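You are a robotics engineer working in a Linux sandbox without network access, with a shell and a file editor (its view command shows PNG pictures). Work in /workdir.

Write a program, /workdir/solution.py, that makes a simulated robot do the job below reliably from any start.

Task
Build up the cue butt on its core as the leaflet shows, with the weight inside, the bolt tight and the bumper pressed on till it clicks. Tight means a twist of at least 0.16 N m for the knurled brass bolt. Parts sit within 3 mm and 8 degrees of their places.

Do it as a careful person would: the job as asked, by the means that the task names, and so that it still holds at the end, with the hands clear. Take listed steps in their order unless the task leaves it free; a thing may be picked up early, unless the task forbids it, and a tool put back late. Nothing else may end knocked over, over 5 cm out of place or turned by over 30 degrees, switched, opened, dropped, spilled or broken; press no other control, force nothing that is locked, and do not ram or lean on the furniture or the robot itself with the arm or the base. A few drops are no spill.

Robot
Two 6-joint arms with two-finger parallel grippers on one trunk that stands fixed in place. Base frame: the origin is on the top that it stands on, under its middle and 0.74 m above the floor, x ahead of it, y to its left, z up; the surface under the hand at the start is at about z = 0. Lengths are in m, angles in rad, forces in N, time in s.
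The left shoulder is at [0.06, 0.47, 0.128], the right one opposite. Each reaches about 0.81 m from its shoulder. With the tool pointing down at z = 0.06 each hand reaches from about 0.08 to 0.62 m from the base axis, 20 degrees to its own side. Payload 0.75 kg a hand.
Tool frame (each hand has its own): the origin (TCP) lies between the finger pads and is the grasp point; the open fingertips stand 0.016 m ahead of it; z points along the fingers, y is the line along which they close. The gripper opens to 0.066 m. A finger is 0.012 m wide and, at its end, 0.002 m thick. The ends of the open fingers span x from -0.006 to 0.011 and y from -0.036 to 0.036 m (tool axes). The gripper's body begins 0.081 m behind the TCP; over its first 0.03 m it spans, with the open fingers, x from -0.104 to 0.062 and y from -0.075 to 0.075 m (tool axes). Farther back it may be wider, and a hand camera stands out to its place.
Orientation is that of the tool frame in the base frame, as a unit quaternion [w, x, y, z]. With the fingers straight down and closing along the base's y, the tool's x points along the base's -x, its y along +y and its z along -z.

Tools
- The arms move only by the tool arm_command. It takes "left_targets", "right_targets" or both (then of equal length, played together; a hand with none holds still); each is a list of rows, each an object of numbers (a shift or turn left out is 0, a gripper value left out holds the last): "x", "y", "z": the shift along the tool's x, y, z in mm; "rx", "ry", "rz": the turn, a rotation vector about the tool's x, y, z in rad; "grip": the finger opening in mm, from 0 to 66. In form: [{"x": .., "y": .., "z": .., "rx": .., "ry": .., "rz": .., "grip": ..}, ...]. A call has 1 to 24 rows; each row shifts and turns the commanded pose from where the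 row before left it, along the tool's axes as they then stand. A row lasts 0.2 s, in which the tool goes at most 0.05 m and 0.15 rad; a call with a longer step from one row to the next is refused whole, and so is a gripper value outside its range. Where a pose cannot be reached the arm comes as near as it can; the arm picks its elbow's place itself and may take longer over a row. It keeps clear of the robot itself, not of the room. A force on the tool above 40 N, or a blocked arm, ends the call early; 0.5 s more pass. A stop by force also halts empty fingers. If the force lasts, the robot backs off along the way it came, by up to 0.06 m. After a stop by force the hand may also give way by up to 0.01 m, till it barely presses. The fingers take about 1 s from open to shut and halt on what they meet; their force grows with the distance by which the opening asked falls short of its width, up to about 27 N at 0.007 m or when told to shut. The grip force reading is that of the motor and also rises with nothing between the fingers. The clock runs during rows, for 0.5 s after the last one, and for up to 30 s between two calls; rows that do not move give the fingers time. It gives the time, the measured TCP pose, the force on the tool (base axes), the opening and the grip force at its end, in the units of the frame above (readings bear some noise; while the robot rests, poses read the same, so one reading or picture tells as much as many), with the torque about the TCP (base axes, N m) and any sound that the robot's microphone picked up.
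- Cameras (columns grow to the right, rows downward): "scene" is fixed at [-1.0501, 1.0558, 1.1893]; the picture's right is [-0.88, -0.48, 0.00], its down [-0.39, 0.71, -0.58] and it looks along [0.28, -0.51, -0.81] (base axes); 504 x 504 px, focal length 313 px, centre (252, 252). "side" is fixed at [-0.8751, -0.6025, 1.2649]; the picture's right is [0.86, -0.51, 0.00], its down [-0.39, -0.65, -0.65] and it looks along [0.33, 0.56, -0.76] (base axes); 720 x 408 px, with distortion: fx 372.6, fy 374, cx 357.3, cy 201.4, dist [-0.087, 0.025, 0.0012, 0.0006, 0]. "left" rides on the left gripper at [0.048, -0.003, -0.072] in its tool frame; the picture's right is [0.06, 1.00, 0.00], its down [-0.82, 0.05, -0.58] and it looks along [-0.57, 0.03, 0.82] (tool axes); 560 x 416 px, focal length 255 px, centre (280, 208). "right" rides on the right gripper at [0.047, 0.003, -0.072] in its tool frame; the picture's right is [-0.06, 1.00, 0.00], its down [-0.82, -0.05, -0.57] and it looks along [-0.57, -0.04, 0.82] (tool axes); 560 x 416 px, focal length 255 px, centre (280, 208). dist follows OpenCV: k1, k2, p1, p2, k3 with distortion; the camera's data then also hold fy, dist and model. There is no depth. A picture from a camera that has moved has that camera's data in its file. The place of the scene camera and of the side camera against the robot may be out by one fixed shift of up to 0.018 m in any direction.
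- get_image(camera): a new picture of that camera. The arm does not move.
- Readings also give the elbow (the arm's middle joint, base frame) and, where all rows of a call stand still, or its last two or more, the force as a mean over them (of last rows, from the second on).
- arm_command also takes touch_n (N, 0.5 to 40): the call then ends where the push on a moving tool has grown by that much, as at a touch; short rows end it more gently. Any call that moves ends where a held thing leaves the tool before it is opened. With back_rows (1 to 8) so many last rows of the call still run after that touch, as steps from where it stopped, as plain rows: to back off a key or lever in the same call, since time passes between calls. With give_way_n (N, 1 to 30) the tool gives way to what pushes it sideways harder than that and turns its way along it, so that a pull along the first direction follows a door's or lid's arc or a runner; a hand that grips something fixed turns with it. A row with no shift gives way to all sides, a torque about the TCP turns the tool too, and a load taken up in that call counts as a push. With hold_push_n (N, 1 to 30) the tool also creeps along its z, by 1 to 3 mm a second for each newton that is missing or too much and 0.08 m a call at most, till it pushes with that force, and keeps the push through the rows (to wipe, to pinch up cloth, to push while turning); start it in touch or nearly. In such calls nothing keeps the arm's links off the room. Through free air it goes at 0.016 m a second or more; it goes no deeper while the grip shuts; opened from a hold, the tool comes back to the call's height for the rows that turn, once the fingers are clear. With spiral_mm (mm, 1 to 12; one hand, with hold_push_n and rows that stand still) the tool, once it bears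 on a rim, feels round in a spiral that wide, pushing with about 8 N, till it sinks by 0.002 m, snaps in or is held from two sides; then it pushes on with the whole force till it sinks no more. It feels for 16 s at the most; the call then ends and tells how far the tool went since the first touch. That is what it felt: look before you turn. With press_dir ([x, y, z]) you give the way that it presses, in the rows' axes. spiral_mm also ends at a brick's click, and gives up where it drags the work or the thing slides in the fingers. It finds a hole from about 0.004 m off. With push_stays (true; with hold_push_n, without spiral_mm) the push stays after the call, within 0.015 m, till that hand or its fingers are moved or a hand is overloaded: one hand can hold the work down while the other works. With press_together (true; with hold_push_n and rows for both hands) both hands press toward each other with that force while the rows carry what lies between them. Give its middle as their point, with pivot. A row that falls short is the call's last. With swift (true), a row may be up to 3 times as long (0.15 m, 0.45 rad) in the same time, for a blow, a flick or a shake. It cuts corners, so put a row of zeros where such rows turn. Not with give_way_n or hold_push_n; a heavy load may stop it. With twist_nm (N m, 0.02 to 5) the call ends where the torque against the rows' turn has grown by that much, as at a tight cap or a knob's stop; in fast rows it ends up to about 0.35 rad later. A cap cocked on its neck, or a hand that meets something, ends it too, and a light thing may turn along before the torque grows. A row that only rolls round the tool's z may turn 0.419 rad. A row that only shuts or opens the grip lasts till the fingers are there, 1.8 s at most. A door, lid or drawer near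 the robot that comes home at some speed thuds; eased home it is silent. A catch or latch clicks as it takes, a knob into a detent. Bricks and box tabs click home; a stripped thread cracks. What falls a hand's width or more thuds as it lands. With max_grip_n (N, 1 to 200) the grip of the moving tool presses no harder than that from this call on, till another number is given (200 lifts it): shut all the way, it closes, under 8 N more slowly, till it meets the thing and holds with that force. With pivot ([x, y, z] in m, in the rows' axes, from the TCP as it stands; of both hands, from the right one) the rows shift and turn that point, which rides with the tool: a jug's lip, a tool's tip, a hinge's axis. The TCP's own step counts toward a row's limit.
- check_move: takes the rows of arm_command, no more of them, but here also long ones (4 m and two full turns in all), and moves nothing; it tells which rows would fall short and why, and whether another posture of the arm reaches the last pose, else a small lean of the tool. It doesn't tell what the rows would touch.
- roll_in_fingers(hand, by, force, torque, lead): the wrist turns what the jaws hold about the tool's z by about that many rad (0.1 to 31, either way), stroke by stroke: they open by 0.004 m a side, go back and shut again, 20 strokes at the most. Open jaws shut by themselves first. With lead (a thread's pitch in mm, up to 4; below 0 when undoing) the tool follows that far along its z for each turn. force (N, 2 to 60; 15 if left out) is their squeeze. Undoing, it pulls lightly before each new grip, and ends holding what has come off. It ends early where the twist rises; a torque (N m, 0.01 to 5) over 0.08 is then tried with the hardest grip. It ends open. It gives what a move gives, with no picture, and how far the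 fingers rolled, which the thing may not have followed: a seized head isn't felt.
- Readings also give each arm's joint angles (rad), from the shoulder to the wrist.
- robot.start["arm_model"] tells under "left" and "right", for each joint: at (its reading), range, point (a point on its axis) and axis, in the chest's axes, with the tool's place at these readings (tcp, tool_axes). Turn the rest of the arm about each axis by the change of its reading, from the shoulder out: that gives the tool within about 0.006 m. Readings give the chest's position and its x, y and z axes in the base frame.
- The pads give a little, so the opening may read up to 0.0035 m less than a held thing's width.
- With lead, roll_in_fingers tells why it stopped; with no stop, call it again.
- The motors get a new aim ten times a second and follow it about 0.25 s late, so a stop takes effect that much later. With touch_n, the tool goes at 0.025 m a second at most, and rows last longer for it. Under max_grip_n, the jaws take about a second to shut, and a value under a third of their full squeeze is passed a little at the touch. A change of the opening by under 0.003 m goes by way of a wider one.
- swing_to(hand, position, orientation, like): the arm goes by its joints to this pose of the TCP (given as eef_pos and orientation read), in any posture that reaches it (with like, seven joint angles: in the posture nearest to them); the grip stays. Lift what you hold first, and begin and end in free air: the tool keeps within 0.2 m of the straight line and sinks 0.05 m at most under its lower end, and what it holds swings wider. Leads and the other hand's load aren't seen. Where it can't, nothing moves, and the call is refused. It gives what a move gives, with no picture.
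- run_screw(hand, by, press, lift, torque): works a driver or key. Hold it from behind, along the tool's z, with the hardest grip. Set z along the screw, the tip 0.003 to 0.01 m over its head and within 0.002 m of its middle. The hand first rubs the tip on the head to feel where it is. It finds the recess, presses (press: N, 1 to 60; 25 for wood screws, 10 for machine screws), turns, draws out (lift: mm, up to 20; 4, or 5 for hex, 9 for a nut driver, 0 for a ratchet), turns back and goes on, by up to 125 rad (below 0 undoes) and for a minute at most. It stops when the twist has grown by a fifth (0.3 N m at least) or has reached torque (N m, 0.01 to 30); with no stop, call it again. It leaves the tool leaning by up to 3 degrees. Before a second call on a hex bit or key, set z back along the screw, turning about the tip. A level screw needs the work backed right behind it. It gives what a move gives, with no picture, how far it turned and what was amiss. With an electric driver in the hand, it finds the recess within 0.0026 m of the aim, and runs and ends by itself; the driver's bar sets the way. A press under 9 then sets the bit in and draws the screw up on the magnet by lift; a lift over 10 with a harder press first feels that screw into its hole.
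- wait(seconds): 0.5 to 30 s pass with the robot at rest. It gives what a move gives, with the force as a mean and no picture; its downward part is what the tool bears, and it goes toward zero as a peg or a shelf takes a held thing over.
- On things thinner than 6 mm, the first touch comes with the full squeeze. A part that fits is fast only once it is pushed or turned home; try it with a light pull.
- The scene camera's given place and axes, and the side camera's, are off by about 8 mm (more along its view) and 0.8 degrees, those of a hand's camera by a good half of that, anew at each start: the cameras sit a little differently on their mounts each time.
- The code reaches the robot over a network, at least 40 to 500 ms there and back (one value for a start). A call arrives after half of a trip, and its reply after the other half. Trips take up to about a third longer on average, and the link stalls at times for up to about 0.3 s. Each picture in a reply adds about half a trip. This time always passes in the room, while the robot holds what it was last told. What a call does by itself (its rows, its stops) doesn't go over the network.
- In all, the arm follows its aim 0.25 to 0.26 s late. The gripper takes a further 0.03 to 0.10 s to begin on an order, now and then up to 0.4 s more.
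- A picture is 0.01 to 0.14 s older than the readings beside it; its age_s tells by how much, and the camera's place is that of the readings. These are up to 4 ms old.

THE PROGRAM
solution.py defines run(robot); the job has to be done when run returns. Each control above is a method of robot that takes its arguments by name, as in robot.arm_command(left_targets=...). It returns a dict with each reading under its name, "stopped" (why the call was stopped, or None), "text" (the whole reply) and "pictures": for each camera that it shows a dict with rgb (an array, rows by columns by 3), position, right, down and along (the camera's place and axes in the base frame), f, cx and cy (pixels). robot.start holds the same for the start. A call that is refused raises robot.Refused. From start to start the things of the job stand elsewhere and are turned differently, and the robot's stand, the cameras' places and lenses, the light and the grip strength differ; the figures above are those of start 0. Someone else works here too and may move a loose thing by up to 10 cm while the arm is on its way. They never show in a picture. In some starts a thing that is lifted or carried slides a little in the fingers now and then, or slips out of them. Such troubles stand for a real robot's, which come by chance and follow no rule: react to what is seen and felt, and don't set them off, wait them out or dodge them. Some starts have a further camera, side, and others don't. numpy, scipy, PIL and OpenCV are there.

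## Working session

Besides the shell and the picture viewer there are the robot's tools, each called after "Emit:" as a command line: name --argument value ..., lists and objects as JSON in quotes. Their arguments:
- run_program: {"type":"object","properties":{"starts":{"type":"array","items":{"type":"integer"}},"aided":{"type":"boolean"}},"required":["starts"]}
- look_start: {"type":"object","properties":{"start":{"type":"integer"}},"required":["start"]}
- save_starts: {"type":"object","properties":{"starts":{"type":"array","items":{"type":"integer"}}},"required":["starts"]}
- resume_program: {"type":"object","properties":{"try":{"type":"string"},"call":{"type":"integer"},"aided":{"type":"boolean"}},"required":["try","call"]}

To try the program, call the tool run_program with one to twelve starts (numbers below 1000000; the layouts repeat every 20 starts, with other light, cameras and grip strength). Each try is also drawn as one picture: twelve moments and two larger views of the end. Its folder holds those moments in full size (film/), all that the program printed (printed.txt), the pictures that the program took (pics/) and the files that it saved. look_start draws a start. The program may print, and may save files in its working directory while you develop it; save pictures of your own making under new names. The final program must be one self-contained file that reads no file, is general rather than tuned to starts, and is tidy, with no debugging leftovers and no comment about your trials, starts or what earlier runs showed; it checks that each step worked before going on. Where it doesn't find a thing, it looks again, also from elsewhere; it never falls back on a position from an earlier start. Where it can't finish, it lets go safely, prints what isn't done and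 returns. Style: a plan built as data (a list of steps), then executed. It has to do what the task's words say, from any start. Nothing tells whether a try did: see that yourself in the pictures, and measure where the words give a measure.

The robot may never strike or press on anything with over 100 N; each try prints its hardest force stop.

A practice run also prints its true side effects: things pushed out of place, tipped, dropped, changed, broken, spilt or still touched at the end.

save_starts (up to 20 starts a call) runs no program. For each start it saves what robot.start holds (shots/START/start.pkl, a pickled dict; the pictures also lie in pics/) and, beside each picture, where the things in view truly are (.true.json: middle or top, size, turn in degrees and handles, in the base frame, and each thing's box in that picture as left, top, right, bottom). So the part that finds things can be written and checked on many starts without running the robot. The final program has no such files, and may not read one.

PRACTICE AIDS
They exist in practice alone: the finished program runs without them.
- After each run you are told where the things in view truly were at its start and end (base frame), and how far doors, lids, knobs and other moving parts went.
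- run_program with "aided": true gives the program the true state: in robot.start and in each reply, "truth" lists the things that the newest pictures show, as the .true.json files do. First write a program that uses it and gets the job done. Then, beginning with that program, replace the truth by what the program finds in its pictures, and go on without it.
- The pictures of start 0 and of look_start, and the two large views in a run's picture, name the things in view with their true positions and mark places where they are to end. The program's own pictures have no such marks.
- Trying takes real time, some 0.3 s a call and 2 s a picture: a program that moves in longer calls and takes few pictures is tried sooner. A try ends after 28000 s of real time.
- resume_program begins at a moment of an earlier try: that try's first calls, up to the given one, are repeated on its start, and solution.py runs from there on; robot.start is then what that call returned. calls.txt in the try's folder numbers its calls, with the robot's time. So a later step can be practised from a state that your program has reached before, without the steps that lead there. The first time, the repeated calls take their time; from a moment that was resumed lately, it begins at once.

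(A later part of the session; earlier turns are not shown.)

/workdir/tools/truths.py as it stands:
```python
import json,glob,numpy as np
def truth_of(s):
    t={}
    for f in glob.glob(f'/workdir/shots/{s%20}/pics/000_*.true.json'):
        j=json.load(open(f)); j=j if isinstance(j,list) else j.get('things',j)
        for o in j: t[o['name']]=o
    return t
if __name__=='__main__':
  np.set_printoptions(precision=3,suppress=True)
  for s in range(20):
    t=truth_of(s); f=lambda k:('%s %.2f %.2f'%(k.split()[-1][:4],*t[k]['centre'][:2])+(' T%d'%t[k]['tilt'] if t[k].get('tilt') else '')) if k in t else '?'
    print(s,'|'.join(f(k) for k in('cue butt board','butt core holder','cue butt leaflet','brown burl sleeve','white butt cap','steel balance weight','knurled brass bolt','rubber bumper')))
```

```bash
cd /workdir; cat src/85_grasp.py; cat tools/t40.py
```

```text
# ------------------------------------------------------------------------------ choosing a grasp

PAD, TIP = 2.5 * MM, 16 * MM  # x of the pads' middle and z of the fingertips
LEANS = DEG * np.array([0, -10, 10, -20, 20, -30, 30, -40, 40, -52, 52, -62, 62, -75, 75, -90, 90])
LEANS = np.r_[LEANS, np.pi - LEANS[:11]]
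HOVER = 55 * MM
# How high above its foot each kind of thing is gripped, and how far past that the fingertips reach.
GRIPS = {
    "black ring": (2.5 * MM, 5.5 * MM),
    "checked ring": (4 * MM, 6 * MM),
    "red ring": (2.5 * MM, 5.5 * MM),
    "sleeve": (36 * MM, 12 * MM),
    "cap": (13 * MM, 9 * MM),
    "weight": (32 * MM, 8 * MM),
    "bolt": (20.5 * MM, 5.5 * MM),
    "bumper": (11 * MM, 8 * MM),
}


@dataclass(frozen=True, eq=False)
class Grasp:
    """A way to have a thing in a hand at some place, and how easy that is: the more the better."""

    ease: float
    arm: Arm = None
    pose: np.ndarray = None
    opening: float = None
    way: np.ndarray = None  # the direction in which the hand comes in


NO_GRASP = Grasp(-np.inf)


def easiest(grasps):
    return max(grasps, key=lambda grasp: grasp.ease, default=NO_GRASP)


def in_fingers(thing, lean):
    """The thing in the frame of a hand that holds it with this lean against its axis."""
    height, past = GRIPS[thing.kind]
    axis = downward(0, lean)[2]
    return thing.at(Place(np.array([PAD, 0, TIP - past]) - height * axis, axis))


def hand_poses(held, place):
    """Poses that bring a held thing to a place, one for each turn about its axis."""
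    own = frame(axes_along(held.place.axis), held.place.foot)
    return frame(axes_along(place.axis) @ about(2, TURNS), place.foot) @ inverse(own)


def aligned(pose, held, place):
    """The pose nearest to this one that brings a held thing to a place."""
    axis = pose[:3, :3] @ held.place.axis
    axes = rotation(unit(np.cross(axis, place.axis)) * angle_between(axis, place.axis)) @ pose[:3, :3]
    return frame(axes, place.foot - axes @ held.place.foot)


def ease_of(scene, arm, runs, width, skip):
    """How easily the arm goes through each run of poses; minus infinity where it cannot."""
    q = arm.joints_for(runs)
    room = arm.room(q).min(axis=1)
    ease = np.minimum(room, 0.25) * 4 + 3 * np.minimum(np.nan_to_num(q[..., 1]).min(axis=1) + 0.2, 0)
    able = (room > 0.03) & (np.ptp(q, axis=1).max(axis=1) < 1)
    clear = np.zeros(len(runs))
    if able.any():
        clear[able] = scene.clearance(arm, q[able].reshape(-1, 6), width, None, skip, True).reshape(able.sum(), -1).min(axis=1)
    return np.where(clear > 0.3 * MM, ease + 1.5 * np.log(np.clip(clear / (12 * MM), 0.01, 1)), -np.inf)


def depth_lost(scene, poses, width):
    """How far each pose has to be drawn back to keep the fingertips off the ground."""
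    tips = apply(poses, np.vstack([finger_points(width)[:24], finger_points(width + 12 * MM)[:12]]))
    return np.maximum(scene.ground(tips) + 0.5 * MM - tips[..., 2], 0).max(axis=-1) / np.maximum(-poses[..., 2, 2], 0.01)


def grasp_on_bench(scene, arm, thing, lean):
    """The easiest way to take a thing up from where it is, or to put it down there, with this lean."""
    width, past = 2 * thing.shape.radius, GRIPS[thing.kind][1]
    poses = hand_poses(in_fingers(thing, lean), thing.place)
    lost = depth_lost(scene, poses, width)
    poses, lost = backed(poses, lost)[lost < past], lost[lost < past]
    steep = unit(poses[:, :3, 1] * poses[:, 2:3, 1] - Z)  # as nearly straight down as the fingers allow
    grasps = []
    for ways, gap, cost in ((poses[:, :3, 2], 7 * MM, 0), (poses[:, :3, 2], 3.5 * MM, 1), (steep, 4 * MM, 1.2)):
        runs = np.stack([shifted(poses, shift) for shift in (0, -0.4 * HOVER * ways, -HOVER * ways, 0.03 * Z)], axis=1)
        ease = ease_of(scene, arm, runs, width + 2 * gap, [thing]) - cost - 2 * (lost / past) ** 2
        grasps += [Grasp(value, arm, pose, width + 2 * gap, way) for value, pose, way in zip(ease, poses, ways)]
    return easiest(grasps)


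def grasp_at_core(scene, arm, held, depth):
    """The easiest way to bring a held thing over the top of the work and this far down."""
    holder = scene.holder
    poses = hand_poses(held, holder.place.raised(holder.shape.height))
    runs = np.stack([shifted(poses, rise * Z) for rise in (-depth, -depth / 2, 0, 0.03)], axis=1)
    opening = 2 * held.shape.radius + 10 * MM
    return easiest(Grasp(ease, arm, pose, opening) for ease, pose in zip(ease_of(scene, arm, runs, opening, [holder]), poses))


def lean_cost(thing, lean):
    """A hand should lean little, and a long part should not point at its camera, which then cannot tell its tilt."""
    end_on = max(1 - abs(lean - 30 * DEG) / (24 * DEG), 0) * (thing.shape.height > 2 * thing.shape.radius)
    return 1.2 * abs(lean) + 4 * end_on


def direct_grasp(scene, thing, depth):
    """The easiest grasp of a thing with which the same hand can then bring it to the core."""
    grasps = []
    for arm in scene.arms:
        for lean in LEANS:
            grasp = grasp_on_bench(scene, arm, thing, lean)
            if grasp.ease > -np.inf:
                onward = grasp_at_core(scene, arm, in_fingers(thing, lean), depth)
                grasps.append(replace(grasp, ease=grasp.ease + onward.ease - lean_cost(thing, lean)))
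    return easiest(grasps)


def free_spots(scene, skip=()):
    """A few places on the table, apart from each other and from everything else."""
    cells = BENCH[::6, ::6].reshape(-1, 3)
    cells = cells[(cells[:, 0] > 0.05) & (cells[:, 0] < 0.42) & (np.abs(cells[:, 1]) < 0.41)]
    round_them = cells[:, None] + 0.04 * Z + np.array([0, 0.04, 0.08])[:, None, None, None] * heading(TURNS[::3])
    room = np.minimum(scene.distance(round_them, skip, False), 0.03).mean(axis=(0, 2))
    room *= (scene.distance(cells + 0.02 * Z, skip, False) > 0.035) & (np.abs(scene.board_distance(cells)) > 0.035)
    spots = []
    while room.max() > 0 and len(spots) < 8:
        spots.append(cells[room.argmax()])
        room[length(cells - spots[-1]) < 0.09] = 0
    return [spot + Z * scene.ground(spot) for spot in spots]


def resting(thing, spot, axis):
    """The thing just over a spot on the ground."""
    thing = thing.at(Place(spot, axis))
    return thing.shifted((spot - thing.middle) * [1, 1, 0] + Z * (spot[2] + 1 * MM - thing.skin(16)[:, 2].min()))


def relay(scene, thing, depth, least):
    """A grasp, and where to put the thing down for a better one; both easier than the least ease.

    That is upright if it can be, else on its side, else still upside down but with more room about it.
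    """
    picks = [(lean, grasp_on_bench(scene, arm, thing, lean)) for arm in scene.arms for lean in LEANS]
    picks = [(lean, grasp) for lean, grasp in picks if grasp.ease > least]
    for axes in ([Z], heading(TURNS[::2]), [-Z]) if picks else ():
        options = []
        for there in (resting(thing, spot, axis) for spot in free_spots(scene, [thing]) for axis in axes):
            ways = [(grasp.ease + grasp_on_bench(scene, grasp.arm, there, lean).ease, grasp) for lean, grasp in picks]
            options.append((*max(ways, key=lambda way: way[0]), there))
        for ease, grasp, there in sorted(options, key=lambda option: -option[0])[:8]:
            only_way = there.place.tilt > 3 and least == -np.inf
            if ease > least and (only_way or direct_grasp(scene, there, depth).ease > least):
                return grasp, there
    return NO_GRASP, None


def grasp_to_put_down(scene, arm, there):
    """The easiest way to bring the load to a place on the bench."""
    poses = hand_poses(arm.load, there.place)
    poses = shifted(poses, Z * (depth_lost(scene, poses, arm.width) * -poses[:, 2, 2])[:, None])
    runs = np.stack([poses, backed(poses, HOVER), shifted(poses, 0.03 * Z)], axis=1)
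    opening = 2 * there.shape.radius + 10 * MM
    return easiest(Grasp(ease, arm, pose, opening) for ease, pose in zip(ease_of(scene, arm, runs, opening, []), poses))
# kinematic mock: routes and grasps on every layout
from lib import *
from truths import truth_of
class Mock:
    class Refused(Exception): pass
    def __init__(s,n): s.start=pickle.load(open(f'/workdir/shots/{n}/start.pkl','rb')); s.rows=0
def follow(self,path,learn=0,grip=None,**k):
    self.robot.rows+=len(path); self.read_joints=np.array(path[-1])-self.offset
    if self.room(path[-1])<-0.001: print('   beyond range',self.side,path[-1])
    if grip is not None: self.width=grip
Arm.follow=follow; Arm.anchor=lambda s:0
KIND['silver clamp cup']='cap'
for n in map(int,sys.argv[1:]):
    t0=time.time(); R=Mock(n); job=Job(R,PARTS); sc=job.scene; rng=np.random.default_rng(n)
    views=[]
    for arm in sc.arms:
        for x,y,yaw,lean in SURVEY:
            pose=frame(downward(yaw*DEG*arm.sign,lean*DEG),np.array([x,y*arm.sign,PARKED[2]]))
            if arm.room(arm.joints_for(pose))>-.1:
                try: sc.travel(arm,pose); views.append(View(arm,R.start['pictures'][arm.side]))
                except Setback as e: print('  survey',x,y,e)
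    T=list(truth_of(n).values()); ts=truth_scene(sc.arms,T)
    for arm in sc.arms[::-1]:
        for k in range(3):
            p=board_vantage(sc,arm,ts.board,[v for v in views if v.arm is arm]); sc.travel(arm,p); views.append(View(arm,R.start['pictures'][arm.side]))
            if len(sys.argv)<4: print('  bv',arm.side,p[:3,3],p[:3,2],views[-1].shows(apply(ts.board,RING_MIDDLES)).sum())
    sc.furnish(ts.board,ts.leaflet); things=[]
    for t,o in zip(ts.things,[o for o in T if o['name'] in KIND]):
        if 'ring' in t.kind: continue
        a=o['tilt']*DEG; things.append(t.pointed(np.cos(a)*Z+np.sin(a)*heading(rng.uniform(0,7))))
    sc.things=things+[r.moved(sc.board) for r in BOARD_RINGS]
    for arm in sc.arms: arm.offset=rng.normal(size=6)*np.array([1,1,1,2,1,2])*DEG
    out=[]; r0=R.rows
    for kind,depth in [('black ring',.06),('checked ring',.06),('black ring',.06),('sleeve',.06),('black ring',.036),('checked ring',.03),('black ring',.023),('red ring',.018),('cap',.013),('weight',.015),('bolt',.006),('bumper',.013)]:
        if not sc.find(kind): out.append(kind[:3]+'?'); continue
        try:
            g,th=max([(direct_grasp(sc,t,depth),t) for t in sc.find(kind)],key=lambda o:o[0].ease); s='%s%.1f'%(kind[:3],g.ease)
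            if 'ring' not in kind:
                for k in range(2): views.append(0); opts=[o for arm in sc.arms for o in vantages(sc,arm,th.middle,.17,25*DEG,(),())]; o=easiest(opts); sc.travel(o.arm,o.pose,grip=OPEN)
            for k in range(3):
              if g.ease<AWKWARD:
                f,there=relay(sc,th,depth,g.ease+1)
                if there:
                    sc.travel(f.arm,shifted(f.pose,-HOVER*f.way),grip=f.opening); sc.things.remove(th); f.arm.slide(f.pose); f.arm.load=th.moved(inverse(f.pose)); f.arm.width=2*th.shape.radius; f.arm.slide(shifted(f.pose,.03*Z))
                    d=grasp_to_put_down(sc,f.arm,there); sc.travel(f.arm,shifted(d.pose,.03*Z)); f.arm.slide(d.pose); f.arm.load=None; f.arm.slide(backed(d.pose,HOVER)); th=there; sc.things.append(th)
                    g=direct_grasp(sc,th,depth); s+='>R(%.1f,T%d)%.1f'%(f.ease,there.place.tilt/DEG,g.ease)
            if g.ease>-np.inf:
                a=g.arm; sc.travel(a,shifted(g.pose,-HOVER*g.way),grip=g.opening); a.slide(g.pose); sc.things.remove(th); a.load=th.moved(inverse(g.pose)); a.width=2*th.shape.radius; a.slide(shifted(g.pose,.03*Z))
                v=View(a,R.start['pictures'][a.side]); c=grasp_at_core(sc,a,a.load,depth)
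                for p in sightings(sc,v,c.pose): sc.travel(a,p)
                a.slide(shifted(c.pose,.012*Z)); a.load=None; a.slide(shifted(c.pose,.03*Z))
                o=easiest([o for arm in sc.arms for o in vantages(sc,arm,sc.holder.place.point(.15),.18,45*DEG,(),[sc.holder])]); sc.travel(o.arm,o.pose,grip=OPEN)
            out.append(s)
        except Setback as e:
            out.append(s+'!'+str(e))
            for a in sc.arms: a.load=None
    print(n,'rows',r0,R.rows-r0,'t%.0f'%(time.time()-t0),*out,flush=True)
```

```bash
cd /workdir; cat src/90_job.py
```

```text
# -------------------------------------------------------------------------------------- the job

TIGHT = 0.16  # N m
SNUG = 0.11  # N m; a twist that the bolt takes only once its head is down
STROKE = 2.6  # how far the wrist rolls to either side of its middle
AWKWARD = -2  # the ease of a grasp under which it is worth putting a part down elsewhere first
DITHER = MM * np.array([[0, 0], [0, 0], [1.2, 0], [-1.2, 0], [0, 1.2], [0, -1.2]])  # ahead and aside, try by try


class Job:
    """The steps of the job.  Each can be taken up again after a setback, from where things then stand."""

    def __init__(self, robot, parts):
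        self.scene = Scene([Arm(robot, side) for side in ("left", "right")])
        self.scout = Scout(self.scene, parts)
        self.seat = SEAT  # the top of the stack
        self.tip = CORE_END  # what the next part has to meet
        self.left_at_core = False  # the part in hand has left the fingers there

    # ---- getting a part into a hand

    def take(self, kind, depth):
        """Have a part in a hand, gripped so that it can go this far down at the core."""
        scene = self.scene
        for arm in scene.arms:
            if arm.load and grasp_at_core(scene, arm, arm.load, depth).ease > -np.inf:
                return arm
            if arm.load:
                self.put_aside(arm)
        for _ in range(4):
            self.scout.search(kind)
            options = [(direct_grasp(scene, thing, depth), thing) for thing in scene.find(kind)]
            grasp, thing = max(options, key=lambda option: option[0].ease)
            first, there = relay(scene, thing, depth, grasp.ease + 1) if grasp.ease < AWKWARD else (NO_GRASP, None)
            if there:
                note("RELAY", grasp.ease, there.middle / MM, there.place.axis)  #dbg
                self.pick(thing, first)
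                self.put_down(grasp_to_put_down(scene, first.arm, there))
            elif grasp.ease > -np.inf:
                self.pick(thing, grasp)
                return grasp.arm
            else:
                self.scout.doubt(thing)
                raise Setback(f"the {kind} cannot be reached where it is")
        raise Setback(f"the {kind} could not be turned the right way up")

    def pick(self, thing, grasp):
        arm, scene, pose = grasp.arm, self.scene, grasp.pose
        held, views, blockers = thing.moved(inverse(pose)), [], scene.others(thing)
        note("pick", thing.kind, arm.side, grasp.ease, pose[:3, 2], grasp.opening / MM)  #dbg
        scene.travel(arm, shifted(pose, -HOVER * grasp.way), grip=grasp.opening)
        found = thing
        for distance in (HOVER / 2, 0):
            tag("pick", thing.kind)  #dbg
            views.append(arm.look())
            found = locate(found, views, 8 * MM, leeway((5, 5, 3), 0.5 if thing.place.tilt < 0.05 else 5), blockers)
            note("hover", (found.middle - thing.middle) / MM, agreement(found, views[-1], blockers), merit(found, views[-1:], blockers), truly(found))  #dbg
            if merit(found, views[-1:], blockers) < 0.05:
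                self.scout.doubt(thing)
                raise Setback(f"the {thing.kind} is no longer where it was")
            pose = aligned(pose, held, found.place)
            if distance:
                arm.settle(shifted(pose, -distance * grasp.way), grasp.way, within=1 * MM)
        arm.slide(pose, 0.04)
        self.scout.lose(thing)
        note("at", (inverse(pose) @ arm.pose)[:3, 3] / MM)  #dbg
        if not arm.close_on(thing):
            self.scout.doubts.append(thing.middle)
            raise Setback(f"the fingers missed the {thing.kind}")
        note("shut", (inverse(pose) @ arm.pose)[:3, 3] / MM, arm.width / MM, arm.reply[arm.side + "_gripper_force"])  #dbg
        held = found.moved(inverse(arm.pose))
        arm.load = arm.grasped = held.shifted(-Y * held.middle[1])
        arm.slide(shifted(arm.pose, 0.03 * Z), 0.04)

    def put_down(self, grasp):
        arm = grasp.arm
        if grasp.ease == -np.inf:
            raise Setback("there is no place to put the part down")
        self.scene.travel(arm, shifted(grasp.pose, 0.03 * Z))
        arm.slide(grasp.pose, 0.025)
        self.scout.lose(arm.load.moved(arm.pose))
        arm.load = None
        arm.grip(grasp.opening)
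        arm.slide(backed(arm.pose, HOVER))

    def put_aside(self, arm):
        """Put the load down on a free spot, upright if that can be."""
        spots = free_spots(self.scene)
        for axes in ([Z], heading(TURNS[::2]), [-Z]):
            grasp = easiest(grasp_to_put_down(self.scene, arm, resting(arm.load, s, axis)) for s in spots for axis in axes)
            if grasp.ease > -np.inf:
                break
        self.put_down(grasp)

    # ---- getting it onto the core

    def measure_holder(self, views):
        """Find the holder anew in these views, and keep the scene true to that."""
        holder = self.scene.holder
        found = locate(holder, views, 0.02, leeway((5, 5, 2), 0.3))
        note("holder", (found.middle - holder.middle) / MM, *[agreement(found, view) for view in views])  #dbg
        if max(agreement(found, view)[0] for view in views) < 0.25:
            self.scout.lose_holder()
            raise Setback("the holder is no longer where it was")
        holder.place = Place(np.r_[found.place.foot[:2], holder.place.foot[2]])
        return found

    def measure_top(self, views):
        """Where the top of the work is; each stage looks at less of it, and more exactly."""
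        holder = self.measure_holder(views)
        height = holder.shape.height
        upper = replace(holder, shape=replace(holder.shape, lowest=height - 0.03))
        upper = locate(upper, views, 5 * MM, leeway((2, 2, 3), 0.05))
        tip = fit(replace(upper, shape=self.tip), views, leeway(1, 0.05), (), (2, 1.5, 1.5))
        note("top", (upper.middle - holder.middle) / MM, *[agreement(upper, view) for view in views], (tip.place.foot - upper.place.foot) / MM, *[agreement(tip, view) for view in views], truly(holder.at(tip.place)))  #dbg
        if max(agreement(upper, view)[0] for view in views) < 0.3:
            raise Setback("the top of the core was not made out")
        return Place(tip.place.point(height))

    def sight(self, arm, depth):
        """Measure the load and the top of the work; a pose that brings them together, and that top."""
        tag("held", arm.load.kind)  #dbg
        views = [arm.look()]
        measure_load(views[0])
        grasp = grasp_at_core(self.scene, arm, arm.load, depth)
        if grasp.ease == -np.inf:
            raise Setback(f"the {arm.load.kind} cannot go to the core as it is held")
        for sighting in sightings(self.scene, views[0], grasp.pose):
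            self.scene.travel(arm, sighting)
            tag("core", arm.load.kind)  #dbg
            views.append(arm.look())
            measure_load(views[-1])
        return grasp.pose, self.measure_top(views[1:])

    def hover(self, arm, pose, top):
        """Hold the load just over the top and in line with it; the pose in which they would meet."""
        arm.slide(shifted(aligned(pose, arm.load, top), 12 * MM * Z))
        for _ in range(3):
            pose = aligned(pose, arm.load, top)
            arm.settle(shifted(pose, 4 * MM * Z), -Z, arm.load.place.foot, 0.4 * MM)
            tag("over", arm.load.kind)  #dbg
            held = measure_load(arm.look())
            note("over", (held.place.foot - top.foot) / MM, held.place.tilt / DEG, rel_truth(held.kind))  #dbg
            if length((held.place.foot - top.foot)[:2]) < 1 * MM and held.place.tilt < 4 * DEG:
                break
        return pose

    def goes_in(self, arm, pose, top):
        """Push the load down, gently and then a little harder; True if it is seen to pass the top."""
        for push in MM * np.array([10, 17]):
            arm.slide(shifted(pose, -push * Z), 0.025, learn=0)
            tag("in", arm.load.kind)  #dbg
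            held = measure_load(arm.look(), [self.scene.holder])
            note("in", push / MM, (held.place.foot - top.foot) / MM, held.place.tilt / DEG, rel_truth(held.kind))  #dbg
            if length((held.place.foot - top.foot)[:2]) > 2.8 * MM:
                return False
            if held.place.foot[2] < top.foot[2] - 3.5 * MM or held.kind == "bolt":  # a bolt stops on its thread
                return True
        return False

    def enter(self, kind, depth):
        """Bring a part over the core and a first few millimetres down; the arm and its pose level with the top."""
        arm = self.take(kind, depth)
        for offset in DITHER:
            arm.heard = ""
            pose, top = self.sight(arm, depth)
            aside = unit(pose[:3, 1] * [1, 1, 0])
            pose = self.hover(arm, pose, Place(top.foot + offset @ [np.cross(aside, Z), aside]))
            if self.goes_in(arm, pose, top):
                return arm, pose
            note("BLOCKED", kind)  #dbg
            arm.slide(shifted(pose, 15 * MM * Z), 0.04, learn=0)
        self.put_aside(arm)
        raise Setback(f"the {kind} keeps meeting the edge of the core")

    def lower(self, arm, pose, most):
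        """Go down from a pose as far as there is room for the hand, and this far at most."""
        scene, depths = self.scene, np.arange(0, most + 1e-6, 1 * MM)
        q = arm.joints_for(shifted(pose, -depths[:, None] * Z))
        q, free = np.nan_to_num(q), arm.room(q) > 0
        free &= scene.clearance(arm, q) > 2 * MM
        free &= scene.clearance(arm, q, arm.width + 10 * MM) > 1 * MM
        depth = depths[max(np.cumprod(free).sum() - 1, 0)]
        if depth > 12 * MM:
            arm.slide(shifted(pose, -depth * Z), 0.03, learn=0)
        note("lowered", depth / MM, most / MM, (arm.pose - pose)[:3, 3] / MM)  #dbg

    def let_go(self, arm):
        self.scout.lose(arm.load.moved(arm.pose))
        arm.load, self.left_at_core = None, True
        arm.grip(arm.width + 11 * MM)
        self.rise(arm)

    def rise(self, arm):
        """Straight up, clear of the work."""
        holder, up = self.scout.lost_holder or next(iter(self.scene.find("holder")), None), 0.03
        if holder and length((arm.pose[:3, 3] - holder.middle)[:2]) < 0.04:
            below = 2 * arm.load.shape.height / 3 if arm.load else 0
            up = max(holder.place.point(holder.shape.height)[2] + 0.03 + below - arm.pose[2, 3], 0.02)
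        if arm.pose[2, 3] < PARKED[2] - 0.04:
            count = int(up / 0.015) + 1
            arm.send([shifted(arm.aim, Z * up * k / count) for k in range(1, count + 1)])

    # ---- checking it

    def scan_core(self, kind, home, views):
        """Add a view of the work from the side; how sure it is that a part rests at this height and has not stuck."""
        holder = self.scene.holder
        tag("check", kind)  #dbg
        view = self.scout.look_at(holder.place.point(home + SHAPES[kind].height), 0.18, 45 * DEG, views, [holder])
        views.append(view)
        holder, found = self.measure_holder([view]), []
        for height in np.arange(home - 2 * MM, holder.shape.height + 3 * MM, 2 * MM):
            part = fit(Thing(kind, holder.place.raised(height)), [view], leeway((1, 1, 0.7), 0.5), [holder], (3, 2, 1.5))
            found.append((merit(part, [view], [holder]), (part.place.foot - holder.place.foot)[2] - home, part))
        note("scan", kind, *["%.0f:%.2f" % (h / MM, m) for m, h, _ in found[:5] + sorted(found[5:], key=lambda f: -f[0])[:2]], rel_truth(kind))  #dbg
        at_home = max([worth for worth, rise, _ in found if abs(rise) < 3 * MM], default=0)
        worth, _, part = max((entry for entry in found if entry[1] > 5 * MM), key=lambda e: e[0], default=(0, 0, None))
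        if worth > max(at_home + 0.15, 0.5):
            self.left_at_core = False
            self.scene.things.append(part)
            raise Setback(f"the {kind} has stuck on its way")
        return at_home

    def rests_at(self, kind, home):
        views = []
        return any(self.scan_core(kind, home, views) > 0.22 for _ in range(3))

    def weight_is_in(self):
        self.scan_core("weight", CORE_HEIGHT - 30 * MM, [])
        holder, views = self.scene.holder, []
        for _ in range(3):
            tag("bore")  #dbg
            views.append(self.scout.look_at(holder.place.point(CORE_HEIGHT), 0.14, 8 * DEG, views, [holder], 4 * DEG))
            if weight_shows(views[-1], self.measure_top(views[-1:]).foot):
                return True
        return False

    def tick_off(self, kind, in_place):
        """A part that has been seen in its place is done with; any other is a loose part again."""
        self.left_at_core = False
        if not in_place:
            raise Setback(f"the {kind} is not in its place")
        self.scout.wanted.remove(kind)

    # ---- the steps

    def survey(self, _):
        self.scout.survey()

    def thread(self, kind):
        """Slide a ring, the sleeve or the cap down the core onto the stack."""
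        travel = CORE_HEIGHT - self.seat
        if not self.left_at_core:
            arm, pose = self.enter(kind, min(travel - 5 * MM, 0.06))
            self.lower(arm, pose, travel - 2.5 * MM)
            self.let_go(arm)
        self.tick_off(kind, self.rests_at(kind, self.seat))
        self.seat += SHAPES[kind].height
        stack = turned((RING_RADIUS / MM, SEAT / MM, self.seat / MM))
        self.scene.holder.shape = SHAPES["holder"].joined(stack)

    def sink(self, kind):
        """Lower the weight into the core's bore."""
        if not self.left_at_core:
            arm, pose = self.enter(kind, 15 * MM)
            self.lower(arm, pose, SHAPES[kind].height)
            self.let_go(arm)
        self.tick_off(kind, self.weight_is_in())

    def stand(self, kind):
        """Stand the bolt in the mouth of its thread."""
        if not self.left_at_core:
            self.let_go(self.enter(kind, 6 * MM)[0])
        self.tick_off(kind, self.rests_at(kind, CORE_HEIGHT - 3 * MM))

    def over_bolt(self, bolt, held, opening):
        """Bring a hand upright over the bolt, its wrist rolled back for a stroke."""
        scene, grasps = self.scene, []
        for arm in scene.arms:
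            pose = aligned(frame(downward(0), 0 * Z), held, bolt.place)
            pose = pose @ frame(about(2, np.nan_to_num(-STROKE + arm.offset[5] - arm.joints_for(pose)[5])), 0 * Z)
            runs = np.array([[pose, backed(pose, 0.03)]])
            grasps.append(Grasp(ease_of(scene, arm, runs, opening, [scene.holder])[0], arm, pose))
        grasp = easiest(grasps)
        if grasp.ease == -np.inf:
            raise Setback("neither hand can stand upright over the bolt")
        scene.travel(grasp.arm, backed(grasp.pose, 0.03), grip=opening)
        return grasp.arm

    def measure_bolt(self, arm):
        """The bolt, as the hand over it sees it, and the gap that is left under its head."""
        tag("stroke", "bolt")  #dbg
        holder, view = self.scene.holder, arm.look()
        home = Thing("bolt", holder.place.raised(self.seat - BOLT_SHANK))
        fits = [locate(home.shifted(gap * Z), [view], 7 * MM, leeway((2, 2, 4), 0.3)) for gap in (0, 4.5 * MM, 9 * MM)]
        bolt = max(fits, key=lambda found: agreement(found, view)[0])
        note("stroke", *[((f.middle - home.middle) / MM, agreement(f, view)[0]) for f in fits], rel_truth("bolt"))  #dbg
        if agreement(bolt, view)[0] < 0.25:
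            self.scout.lose_holder()
            raise Setback("the bolt's head was not made out")
        holder.place = Place(np.r_[bolt.place.foot[:2], holder.place.foot[2]])
        return bolt, (bolt.middle - home.middle)[2]

    def turn_bolt(self, arm, bolt, proof):
        """One stroke, pressing a little so that the holder stays put; True if the bolt resists.

        With a proof twist the stroke is short and slow, and the bolt has to resist that twist.
        """
        arm.relax()
        if not arm.close_on(bolt):
            return False
        arm.send([shifted(arm.aim, -4.5 * MM * Z)] * 2)
        before = arm.pose[:3, 3]  #dbg
        resists = arm.roll(0.6, 0.05, twist_nm=proof) if proof else arm.roll(STROKE - arm.read_joints[5], twist_nm=SNUG)
        note("turned", proof, resists, arm.read_joints[5], (before - bolt.place.point(BOLT_SHANK + TIP)) / MM, (arm.pose[:3, 3] - before) / MM, arm.width / MM, arm.reply[arm.side + "_gripper_force"], [o["yaw"] for o in _true("bolt")], rel_truth("bolt"))  #dbg
        arm.relax()
        return resists

    def tighten(self, kind):
        """Screw the bolt down, stroke by stroke, till its head is down and it takes the twist asked for."""
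        holder = self.scene.holder
        bolt = Thing(kind, holder.place.raised(CORE_HEIGHT - 6 * MM))
        held = bolt.at(Place(Z * (TIP + BOLT_SHANK + 4.5 * MM), -Z))  # on the axis of the wrist's roll
        opening, margin, proof = 2 * bolt.shape.radius + 12 * MM, 0.04, None
        arm = self.over_bolt(bolt, held, opening)
        for _ in range(20):
            bolt, gap = self.measure_bolt(arm)
            pose = aligned(arm.pose, held, Place(bolt.place.foot))
            arm.settle(backed(pose, 12 * MM), -Z)
            arm.slide(pose, 0.03)
            resists = self.turn_bolt(arm, bolt, proof)
            arm.grip(opening)
            arm.slide(shifted(arm.pose, 14 * MM * Z), learn=0)
            if resists and proof:
                if gap > 3 * MM:
                    raise Setback("the bolt has stuck on its way")
                self.tip = replace(SHAPES[kind].raised(self.seat - BOLT_SHANK), lowest=self.seat + 1 * MM)
                holder.shape = holder.shape.joined(self.tip)
                self.rise(arm)
                return
            if proof:  # the fingers may be slipping before they get to that twist
                margin /= 2
            proof = TIGHT + margin if resists else None
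            arm.roll(-STROKE - arm.read_joints[5])
        raise Setback("the bolt does not come tight")

    def press(self, kind):
        """Press the bumper over the bolt's head till it clicks."""
        if not self.left_at_core:
            arm, pose = self.enter(kind, 13 * MM)
            depths = iter(MM * np.array([19, 27, 38]))
            while "snap" not in arm.heard and "click" not in arm.heard:
                if (depth := next(depths, None)) is None:
                    raise Setback("the bumper did not click")
                arm.slide(shifted(pose, -depth * Z), 0.025, learn=0)
                note("press", depth / MM, (arm.pose - pose)[:3, 3] / MM, arm.heard)  #dbg
            self.let_go(arm)
        self.tick_off(kind, self.rests_at(kind, self.seat))

    def clear_away(self, _):
        for arm in self.scene.arms:
            self.scene.park(arm)

    # ---- setbacks

    def recover(self):
        """Get both hands free and sure of themselves, and the holder back in the scene if it was lost."""
        for arm in self.scene.arms:
            if arm.load and not arm.holds(arm.load):
                dropped, arm.load = arm.load.moved(arm.pose), None
                self.scout.lose(dropped)
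                self.left_at_core = any(length((dropped.middle - h.middle)[:2]) < 0.015 for h in self.scene.find("holder"))
            if not arm.load and arm.width < OPEN - 5 * MM:
                arm.grip(arm.width + 12 * MM)
            with suppress(Setback):
                self.rise(arm)
            arm.anchor()
        if self.scout.lost_holder:
            self.scout.search_for_holder()

    def give_up(self):
        for arm in self.scene.arms:
            if arm.load:
                self.put_aside(arm)
        self.clear_away(None)


@dataclass(frozen=True)
class Step:
    title: str
    action: Callable
    part: str = None


STACK = ["black ring", "checked ring", "black ring", "sleeve", "black ring", "checked ring", "black ring", "red ring", "cap"]
PARTS = [*STACK, "weight", "bolt", "bumper"]
PLAN = [
    Step("survey the bench", Job.survey),
    *(Step(f"slide part {k + 1}, a {kind}, onto the core", Job.thread, kind) for k, kind in enumerate(STACK)),
    Step("lower the weight into the core", Job.sink, "weight"),
    Step("stand the bolt in the core", Job.stand, "bolt"),
    Step("screw the bolt tight", Job.tighten, "bolt"),
    Step("press the bumper on", Job.press, "bumper"),
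    Step("take the hands away", Job.clear_away),
]
TRIES = 8


def carry_out(job, step, failures):
    for attempt in range(TRIES):
        try:
            if attempt:
                job.recover()
            step.action(job, step.part)
            return True
        except failures as failure:
            note("SETBACK", step.title, repr(failure)[:200])  #dbg
            print(f"Setback ({step.title}): {str(failure)[:100]}")
    return False


def run(robot):
    job, failures = Job(robot, PARTS), (Setback, robot.Refused)
    job, first = resume(job, robot)  #dbg
    for number, step in enumerate(PLAN):
        if number < first: continue  #dbg
        dump(job, number)  #dbg
        if not carry_out(job, step, failures):
            for wind_down in (job.recover, job.give_up):
                with suppress(*failures):
                    wind_down()
            print("Not done:", "; ".join(later.title for later in PLAN[number:]))
            return
    print("Done.")
```

```bash
cd /workdir; cat src/20_arm.py src/15_shapes.py
```

```text
# ----------------------------------------------------------------------------------------- arms

UPPER_ARM, ELBOW_SET, FOREARM, HAND = np.hypot(0.3, 0.06), np.arctan2(0.06, 0.3), 0.3, 0.2
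JOINT_RANGE = np.array([[-2.6, -0.56, 0.4, -2.9, 0.3, -2.95], [2.6, 1.15, 3.0, 2.9, 2.13, 2.95]])
JOINT_FRICTION = np.array([3.5, 12.0, 9.0, 3.5, 4.0, 5.0]) * 1e-3  # how far a joint trails its aim
JOINT_SAG = np.array([0.0, 14.0, 9.0, 0.0, 0.0, 0.0]) * 1e-3
EASE_IN = np.array([0.4, 0.7, 0.9, 1.0, 1.0, 1.0])[:, None]  # shares of a move's last step
OPEN = 66 * MM


class Arm:
    """One arm: its kinematics, its calibration and moves that allow for the joints' friction.

    `joints` and `pose` are the true ones, that is the motors' readings with the calibration applied.
    """

    def __init__(self, robot, side):
        self.robot, self.side = robot, side
        self.sign = 1 if side == "left" else -1
        self.shoulder = np.add(robot.start["chest position"], robot.start["arm_model"][side]["point"][1])
        self.offset = np.zeros(6)  # true joint angles less the read ones
        self.slack = np.eye(4)  # the fingers' frame in that of the wrist
        self.heard = ""
        self.note(robot.start)
        self.given_mount = inverse(self.read_pose) @ camera_frame(robot.start["pictures"][side])
        self.mount = self.given_mount  # the camera in the fingers' frame
        self.wood = None  # the log colour of the bench's wood, later of the board's, as this camera shows it
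        self.aim = self.read_pose
        self.lag = -JOINT_SAG  # aim less reading, friction apart
        self.way = np.zeros(6)  # which way each joint went last
        self.load = self.grasped = None  # the thing in the fingers' frame, as last seen and as first gripped

    def links(self, q):
        """Elbow, wrist and tool frame at these joint angles."""
        q = np.moveaxis(q, -1, 0)
        waist = about(2, q[0])
        elbow = self.shoulder + UPPER_ARM * (waist @ about(1, q[1] + ELBOW_SET))[..., 2]
        forearm = waist @ about(1, q[1] + q[2])
        wrist = elbow + FOREARM * forearm[..., 2]
        axes = forearm @ about(2, q[3]) @ about(1, q[4]) @ about(2, q[5])
        return elbow, wrist, frame(axes, wrist + HAND * axes[..., 2])

    def solve(self, tool):
        """Joint angles for a tool frame, elbow up; NaN where it is out of reach."""
        wrist = tool[..., :3, 3] - HAND * tool[..., :3, 2] - self.shoulder
        waist, out = np.arctan2(wrist[..., 1], wrist[..., 0]), length(wrist[..., :2])
        cos = (dot(wrist, wrist) - UPPER_ARM**2 - FOREARM**2) / (2 * UPPER_ARM * FOREARM)
        bend = np.arccos(np.where(np.abs(cos) <= 1, cos, np.nan))
        upper = np.arctan2(out, wrist[..., 2]) - np.arctan2(FOREARM * np.sin(bend), UPPER_ARM + FOREARM * cos)
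        m = np.swapaxes(about(2, waist) @ about(1, upper + bend), -1, -2) @ tool[..., :3, :3]
        roll, spin = np.arctan2(m[..., 1, 2], m[..., 0, 2]), np.arctan2(m[..., 2, 1], -m[..., 2, 0])
        pitch = np.arccos(np.clip(m[..., 2, 2], -1, 1))
        return np.stack([waist, upper - ELBOW_SET, bend + ELBOW_SET, roll, pitch, spin], axis=-1)

    def pose_at(self, q):
        return self.links(q)[2] @ self.slack

    def joints_for(self, pose):
        return self.solve(pose @ inverse(self.slack))

    def room(self, q):
        """How far the joints are from the ends of their ranges; negative if they are beyond."""
        read = q - self.offset
        return np.nan_to_num(np.minimum(read - JOINT_RANGE[0], JOINT_RANGE[1] - read).min(axis=-1), nan=-1)

    def shifted_joints(self, q, shift):
        """Joint angles with the hand shifted, and drawn in toward the shoulder as far as that takes."""
        pose = self.pose_at(q)
        inward = (self.shoulder - pose[:3, 3]) * [1, 1, 0]
        options = self.joints_for(shifted(pose, shift + np.linspace(0, 0.5, 11)[:, None] * inward))
        return next((option for option in options if self.room(option) > 0 and np.abs(option - q).max() < 2), q)

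    @property
    def joints(self):
        return self.read_joints + self.offset

    @property
    def pose(self):
        return self.pose_at(self.joints)

    def note(self, reply):
        w, *xyz = reply[f"{self.side}_orientation"]
        self.read_pose = frame(Rotation.from_quat([*xyz, w]).as_matrix(), reply[f"{self.side}_eef_pos"])
        self.read_joints = self.solve(self.read_pose)
        self.width = reply[f"{self.side}_width"]
        self.angles = list(reply[f"{self.side}_joint angles"])
        self.heard += str(reply.get("heard", ""))
        self.reply = reply  #dbg

    def holds(self, thing):
        return -5 * MM < self.width - 2 * thing.shape.radius < 2 * MM

    def anchor(self):
        """In free air, give the arm an absolute aim, so that the aim is known exactly again."""
        aim = self.links(self.read_joints - JOINT_SAG)[2]
        *xyz, w = map(float, Rotation.from_matrix(aim[:3, :3]).as_quat())
        target = {"position": aim[:3, 3].tolist(), "orientation": [w, *xyz]}
        self.note(self.robot.swing_to(hand=self.side, like=self.angles, **target))
        self.aim, self.lag, self.way = aim, -JOINT_SAG, np.zeros(6)

    def send(self, aims, grip=None, **options):
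        """Command these tool frames, one a row; True if a twist ends that as asked.  Any other stop is a setback."""
        for first in range(0, len(aims), 24):
            rows, last = [], self.aim
            for aim in aims[first : first + 24]:
                step = inverse(last) @ aim
                values = np.r_[step[:3, 3] / MM, rotation_vector(step[:3, :3])].round(8)
                rows.append(dict(zip(("x", "y", "z", "rx", "ry", "rz"), values.tolist())))
                last = aim
            if grip is not None:
                rows[0]["grip"] = float(np.clip(grip / MM, 0, 66))
            reply = self.robot.arm_command(**{f"{self.side}_targets": rows}, **options)
            self.note(reply)
            self.aim = last
            if reply["stopped"] or "as far as the arm can" in reply["text"]:
                self.aim, self.lag, self.way = self.read_pose, np.zeros(6), np.zeros(6)
                if "torque grew" in str(reply["stopped"]):
                    return True
                raise Setback(f"the {self.side} arm stopped short ({reply['stopped'] or 'out of reach'})")
            if self.load and not self.holds(self.load):
                raise Setback(f"the {self.load.kind} slipped out of the fingers")
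        return False

    def grip(self, width):
        self.send([self.aim] * 5, grip=width)

    def close_on(self, thing):
        self.grip(2 * thing.shape.radius - 10 * MM)
        return self.holds(thing)

    def relax(self):
        """Stop pushing against the joints' friction, which would make the hand creep on."""
        self.way = np.zeros(6)
        self.send([self.links(self.read_joints + self.lag)[2]])

    def roll(self, angle, step=0.22, **options):
        """Turn the hand about its own axis, by this step a row."""
        count = int(abs(angle) / step) + 1
        return self.send(self.aim @ frame(about(2, np.linspace(0, angle, count + 1)[1:]), 0 * Z), **options)

    def follow(self, path, learn=0.7, **options):
        """Go through these joint angles, one set a row, each joint aimed ahead by its friction."""
        path = np.vstack([self.joints, path])
        path = np.vstack([path[:-1], path[-2] + EASE_IN * (path[-1] - path[-2])])
        aims = []
        for before, after in zip(path, path[1:]):
            self.way = np.clip(self.way + (after - before) / 0.002, -1, 1)
            aims.append(after - self.offset + self.lag + self.way * JOINT_FRICTION)
        self.send(self.within_row_limits(self.links(np.array(aims))[2]), **options)
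        self.lag = self.lag + learn * np.clip(path[-1] - self.joints, -0.02, 0.02)

    def within_row_limits(self, aims):
        out, last = [], self.aim
        for aim in aims:
            step = inverse(last) @ aim
            six = np.r_[step[:3, 3], rotation_vector(step[:3, :3])]
            count = int(max(length(six[:3]) / 0.048, length(six[3:]) / 0.145)) + 1
            out += [last @ nudge(six * k / count) for k in range(1, count + 1)]
            last = aim
        return out

    def line(self, start, end, step):
        """Joint angles along the straight line between two poses, without the first."""
        turn, shift = rotation_vector(end[:3, :3] @ start[:3, :3].T), end[:3, 3] - start[:3, 3]
        count = int(max(length(shift) / step, length(turn) / 0.1)) + 1
        share = np.arange(count + 1)[:, None] / count
        path = self.joints_for(frame(rotation(share * turn) @ start[:3, :3], start[:3, 3] + share * shift))
        if not np.all(np.abs(np.diff(path, axis=0)) < 1):
            raise Setback(f"the {self.side} arm cannot follow a straight line there")
        return path[1:]

    def slide(self, pose, speed=0.06, **options):
        self.follow(self.line(self.pose, pose, speed * 0.2), **options)

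    def settle(self, pose, onward, point=np.zeros(3), within=0.6 * MM, tries=6):
        """Bring a point of the hand exactly onto its line of travel, every joint set going that way.

        A joint that sticks cannot be nudged; so the hand backs off and comes in again each time.
        """
        goal = self.joints_for(pose)
        step = goal - self.joints_for(shifted(pose, -10 * MM * onward))
        back = np.where(step > 0, 1, -1) * np.maximum(np.abs(step), 3.5 * JOINT_FRICTION)
        for attempt in range(tries):
            self.follow([goal - back, goal - back, goal], learn=0.9 if attempt < 2 else 0.6)
            miss = apply(self.pose, point) - apply(pose, point)
            if length(miss - 0.7 * dot(miss, onward) * onward) < within * (1 + 0.15 * attempt):
                break

    def look(self):
        """A picture from this hand's camera."""
        return View(self, self.robot.get_image(camera=self.side)["pictures"][self.side])


def camera_frame(picture):
    u, _, v = np.linalg.svd(np.column_stack([picture["right"], picture["down"], picture["along"]]))
    return frame(u @ v, picture["position"])


# --------------------------------------------------------------------------------------- things

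RING_RADIUS = 15.45 * MM
SEAT, CORE_HEIGHT = 56 * MM, 165 * MM  # where the first ring sits and the core ends, above the holder's foot
BOLT_SHANK = 14.2 * MM


@dataclass(frozen=True, eq=False)
class Shape:
    """A body of revolution: a pile of drums (radius, bottom, top) and further rims (radius, height)."""

    drums: np.ndarray
    rims: np.ndarray
    lowest: float = -np.inf  # edges below this height are not looked for

    @cached_property
    def height(self):
        return max([*self.drums[:, 2], *self.rims[:, 1]])

    @cached_property
    def radius(self):
        return self.drums[:, 0].max()

    def raised(self, height):
        return Shape(self.drums + [0, height, height], self.rims + [0, height])

    def joined(self, other):
        return Shape(np.vstack([self.drums, other.drums]), np.vstack([self.rims, other.rims]))


def turned(*drums, rims=()):
    """A shape from its sizes in mm."""
    return Shape(MM * np.array(drums, float), MM * np.reshape(rims, (-1, 2)))


def tube(height, hole):
    return turned((RING_RADIUS / MM, 0, height), rims=[(hole, 0), (hole, height)])


CORE_END = turned((9, 163, 163.6), rims=[(7.8, 165), (5.5, 165)])
SHAPES = {
    "black ring": tube(5, 10),
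    "checked ring": tube(8, 10.5),
    "red ring": tube(5, 10),
    "blue ring": tube(5, 10),
    "sleeve": tube(50, 10),
    "cap": tube(19.5, 9.3),
    "weight": turned((5, 1, 39), rims=[(3.8, 0), (3.8, 40)]),
    "bolt": turned((4, 0, 2.6), (4.9, 2.6, 14.2), (11.8, 14.2, 25.1), rims=[(10.8, 26.1)]),
    "bumper": turned((15.2, 1.3, 15.4), rims=[(13.9, 18), (13, 0)]),
    "holder": turned((61.8, 0, 14.5), (23.5, 14.5, 32.2), (15.45, 32.2, 56), (9, 56, 163.6), rims=CORE_END.rims / MM),
}


@dataclass(eq=False)
class Thing:
    kind: str
    place: Place
    shape: Shape = None

    def __post_init__(self):
        self.shape = self.shape or SHAPES[self.kind]

    @property
    def middle(self):
        return self.place.point(self.shape.height / 2)

    def at(self, place):
        return replace(self, place=place)

    def moved(self, pose):
        return self.at(self.place.moved(pose))

    def shifted(self, shift):
        return self.at(Place(self.place.foot + shift, self.place.axis))

    def pointed(self, axis):
        """Turned about its middle, so that it has this axis."""
        return self.at(Place(self.middle - axis * self.shape.height / 2, axis))

    def distance(self, points):
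        """Signed distance from its surface; holes count as filled."""
        offset = points - self.place.foot
        up = offset @ self.place.axis
        out = np.sqrt(np.maximum(dot(offset, offset) - up**2, 0))
        beyond = [(out - radius, np.maximum(bottom - up, up - top)) for radius, bottom, top in self.shape.drums]
        return outside(np.moveaxis(beyond, 1, -1)).min(axis=0)

    def spokes(self, count):
        return heading((np.arange(count) + 0.5) * 2 * np.pi / count) @ axes_along(self.place.axis).T

    def skin(self, count=8):
        """Points on its rims and half way between them."""
        rows = [(r, h) for r, bottom, top in self.shape.drums for h in (bottom, (bottom + top) / 2, top)]
        return np.vstack([self.place.point(h) + r * self.spokes(count) for r, h in rows])

    def may_hide(self, points, eye):
        size = np.hypot(self.shape.radius, self.shape.height / 2) + 2 * MM
        return np.any(distance_to_segment(self.middle, points, eye) < size)

    def hides(self, points, eye, shrink=0.25 * MM):
        """Whether it stands between the eye and each of these points."""
        offset, ray = points - self.place.foot, eye - points
        up, climb = offset @ self.place.axis, ray @ self.place.axis + 1e-12
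        a, b, c = dot(ray, ray) - climb**2 + 1e-12, dot(offset, ray) - up * climb, dot(offset, offset) - up**2
        hidden = np.zeros(np.shape(up), bool)
        for radius, bottom, top in self.shape.drums + shrink * np.array([-1, 1, -1]):
            spread = np.sqrt(np.maximum(b**2 - a * (c - radius**2), 0))
            ends = np.sort([(bottom - up) / climb, (top - up) / climb], axis=0)
            enter, leave = np.maximum((-b - spread) / a, ends[0]), np.minimum((-b + spread) / a, ends[1])
            hidden |= np.maximum(enter, 0) < np.minimum(leave, 1)
        return hidden
```

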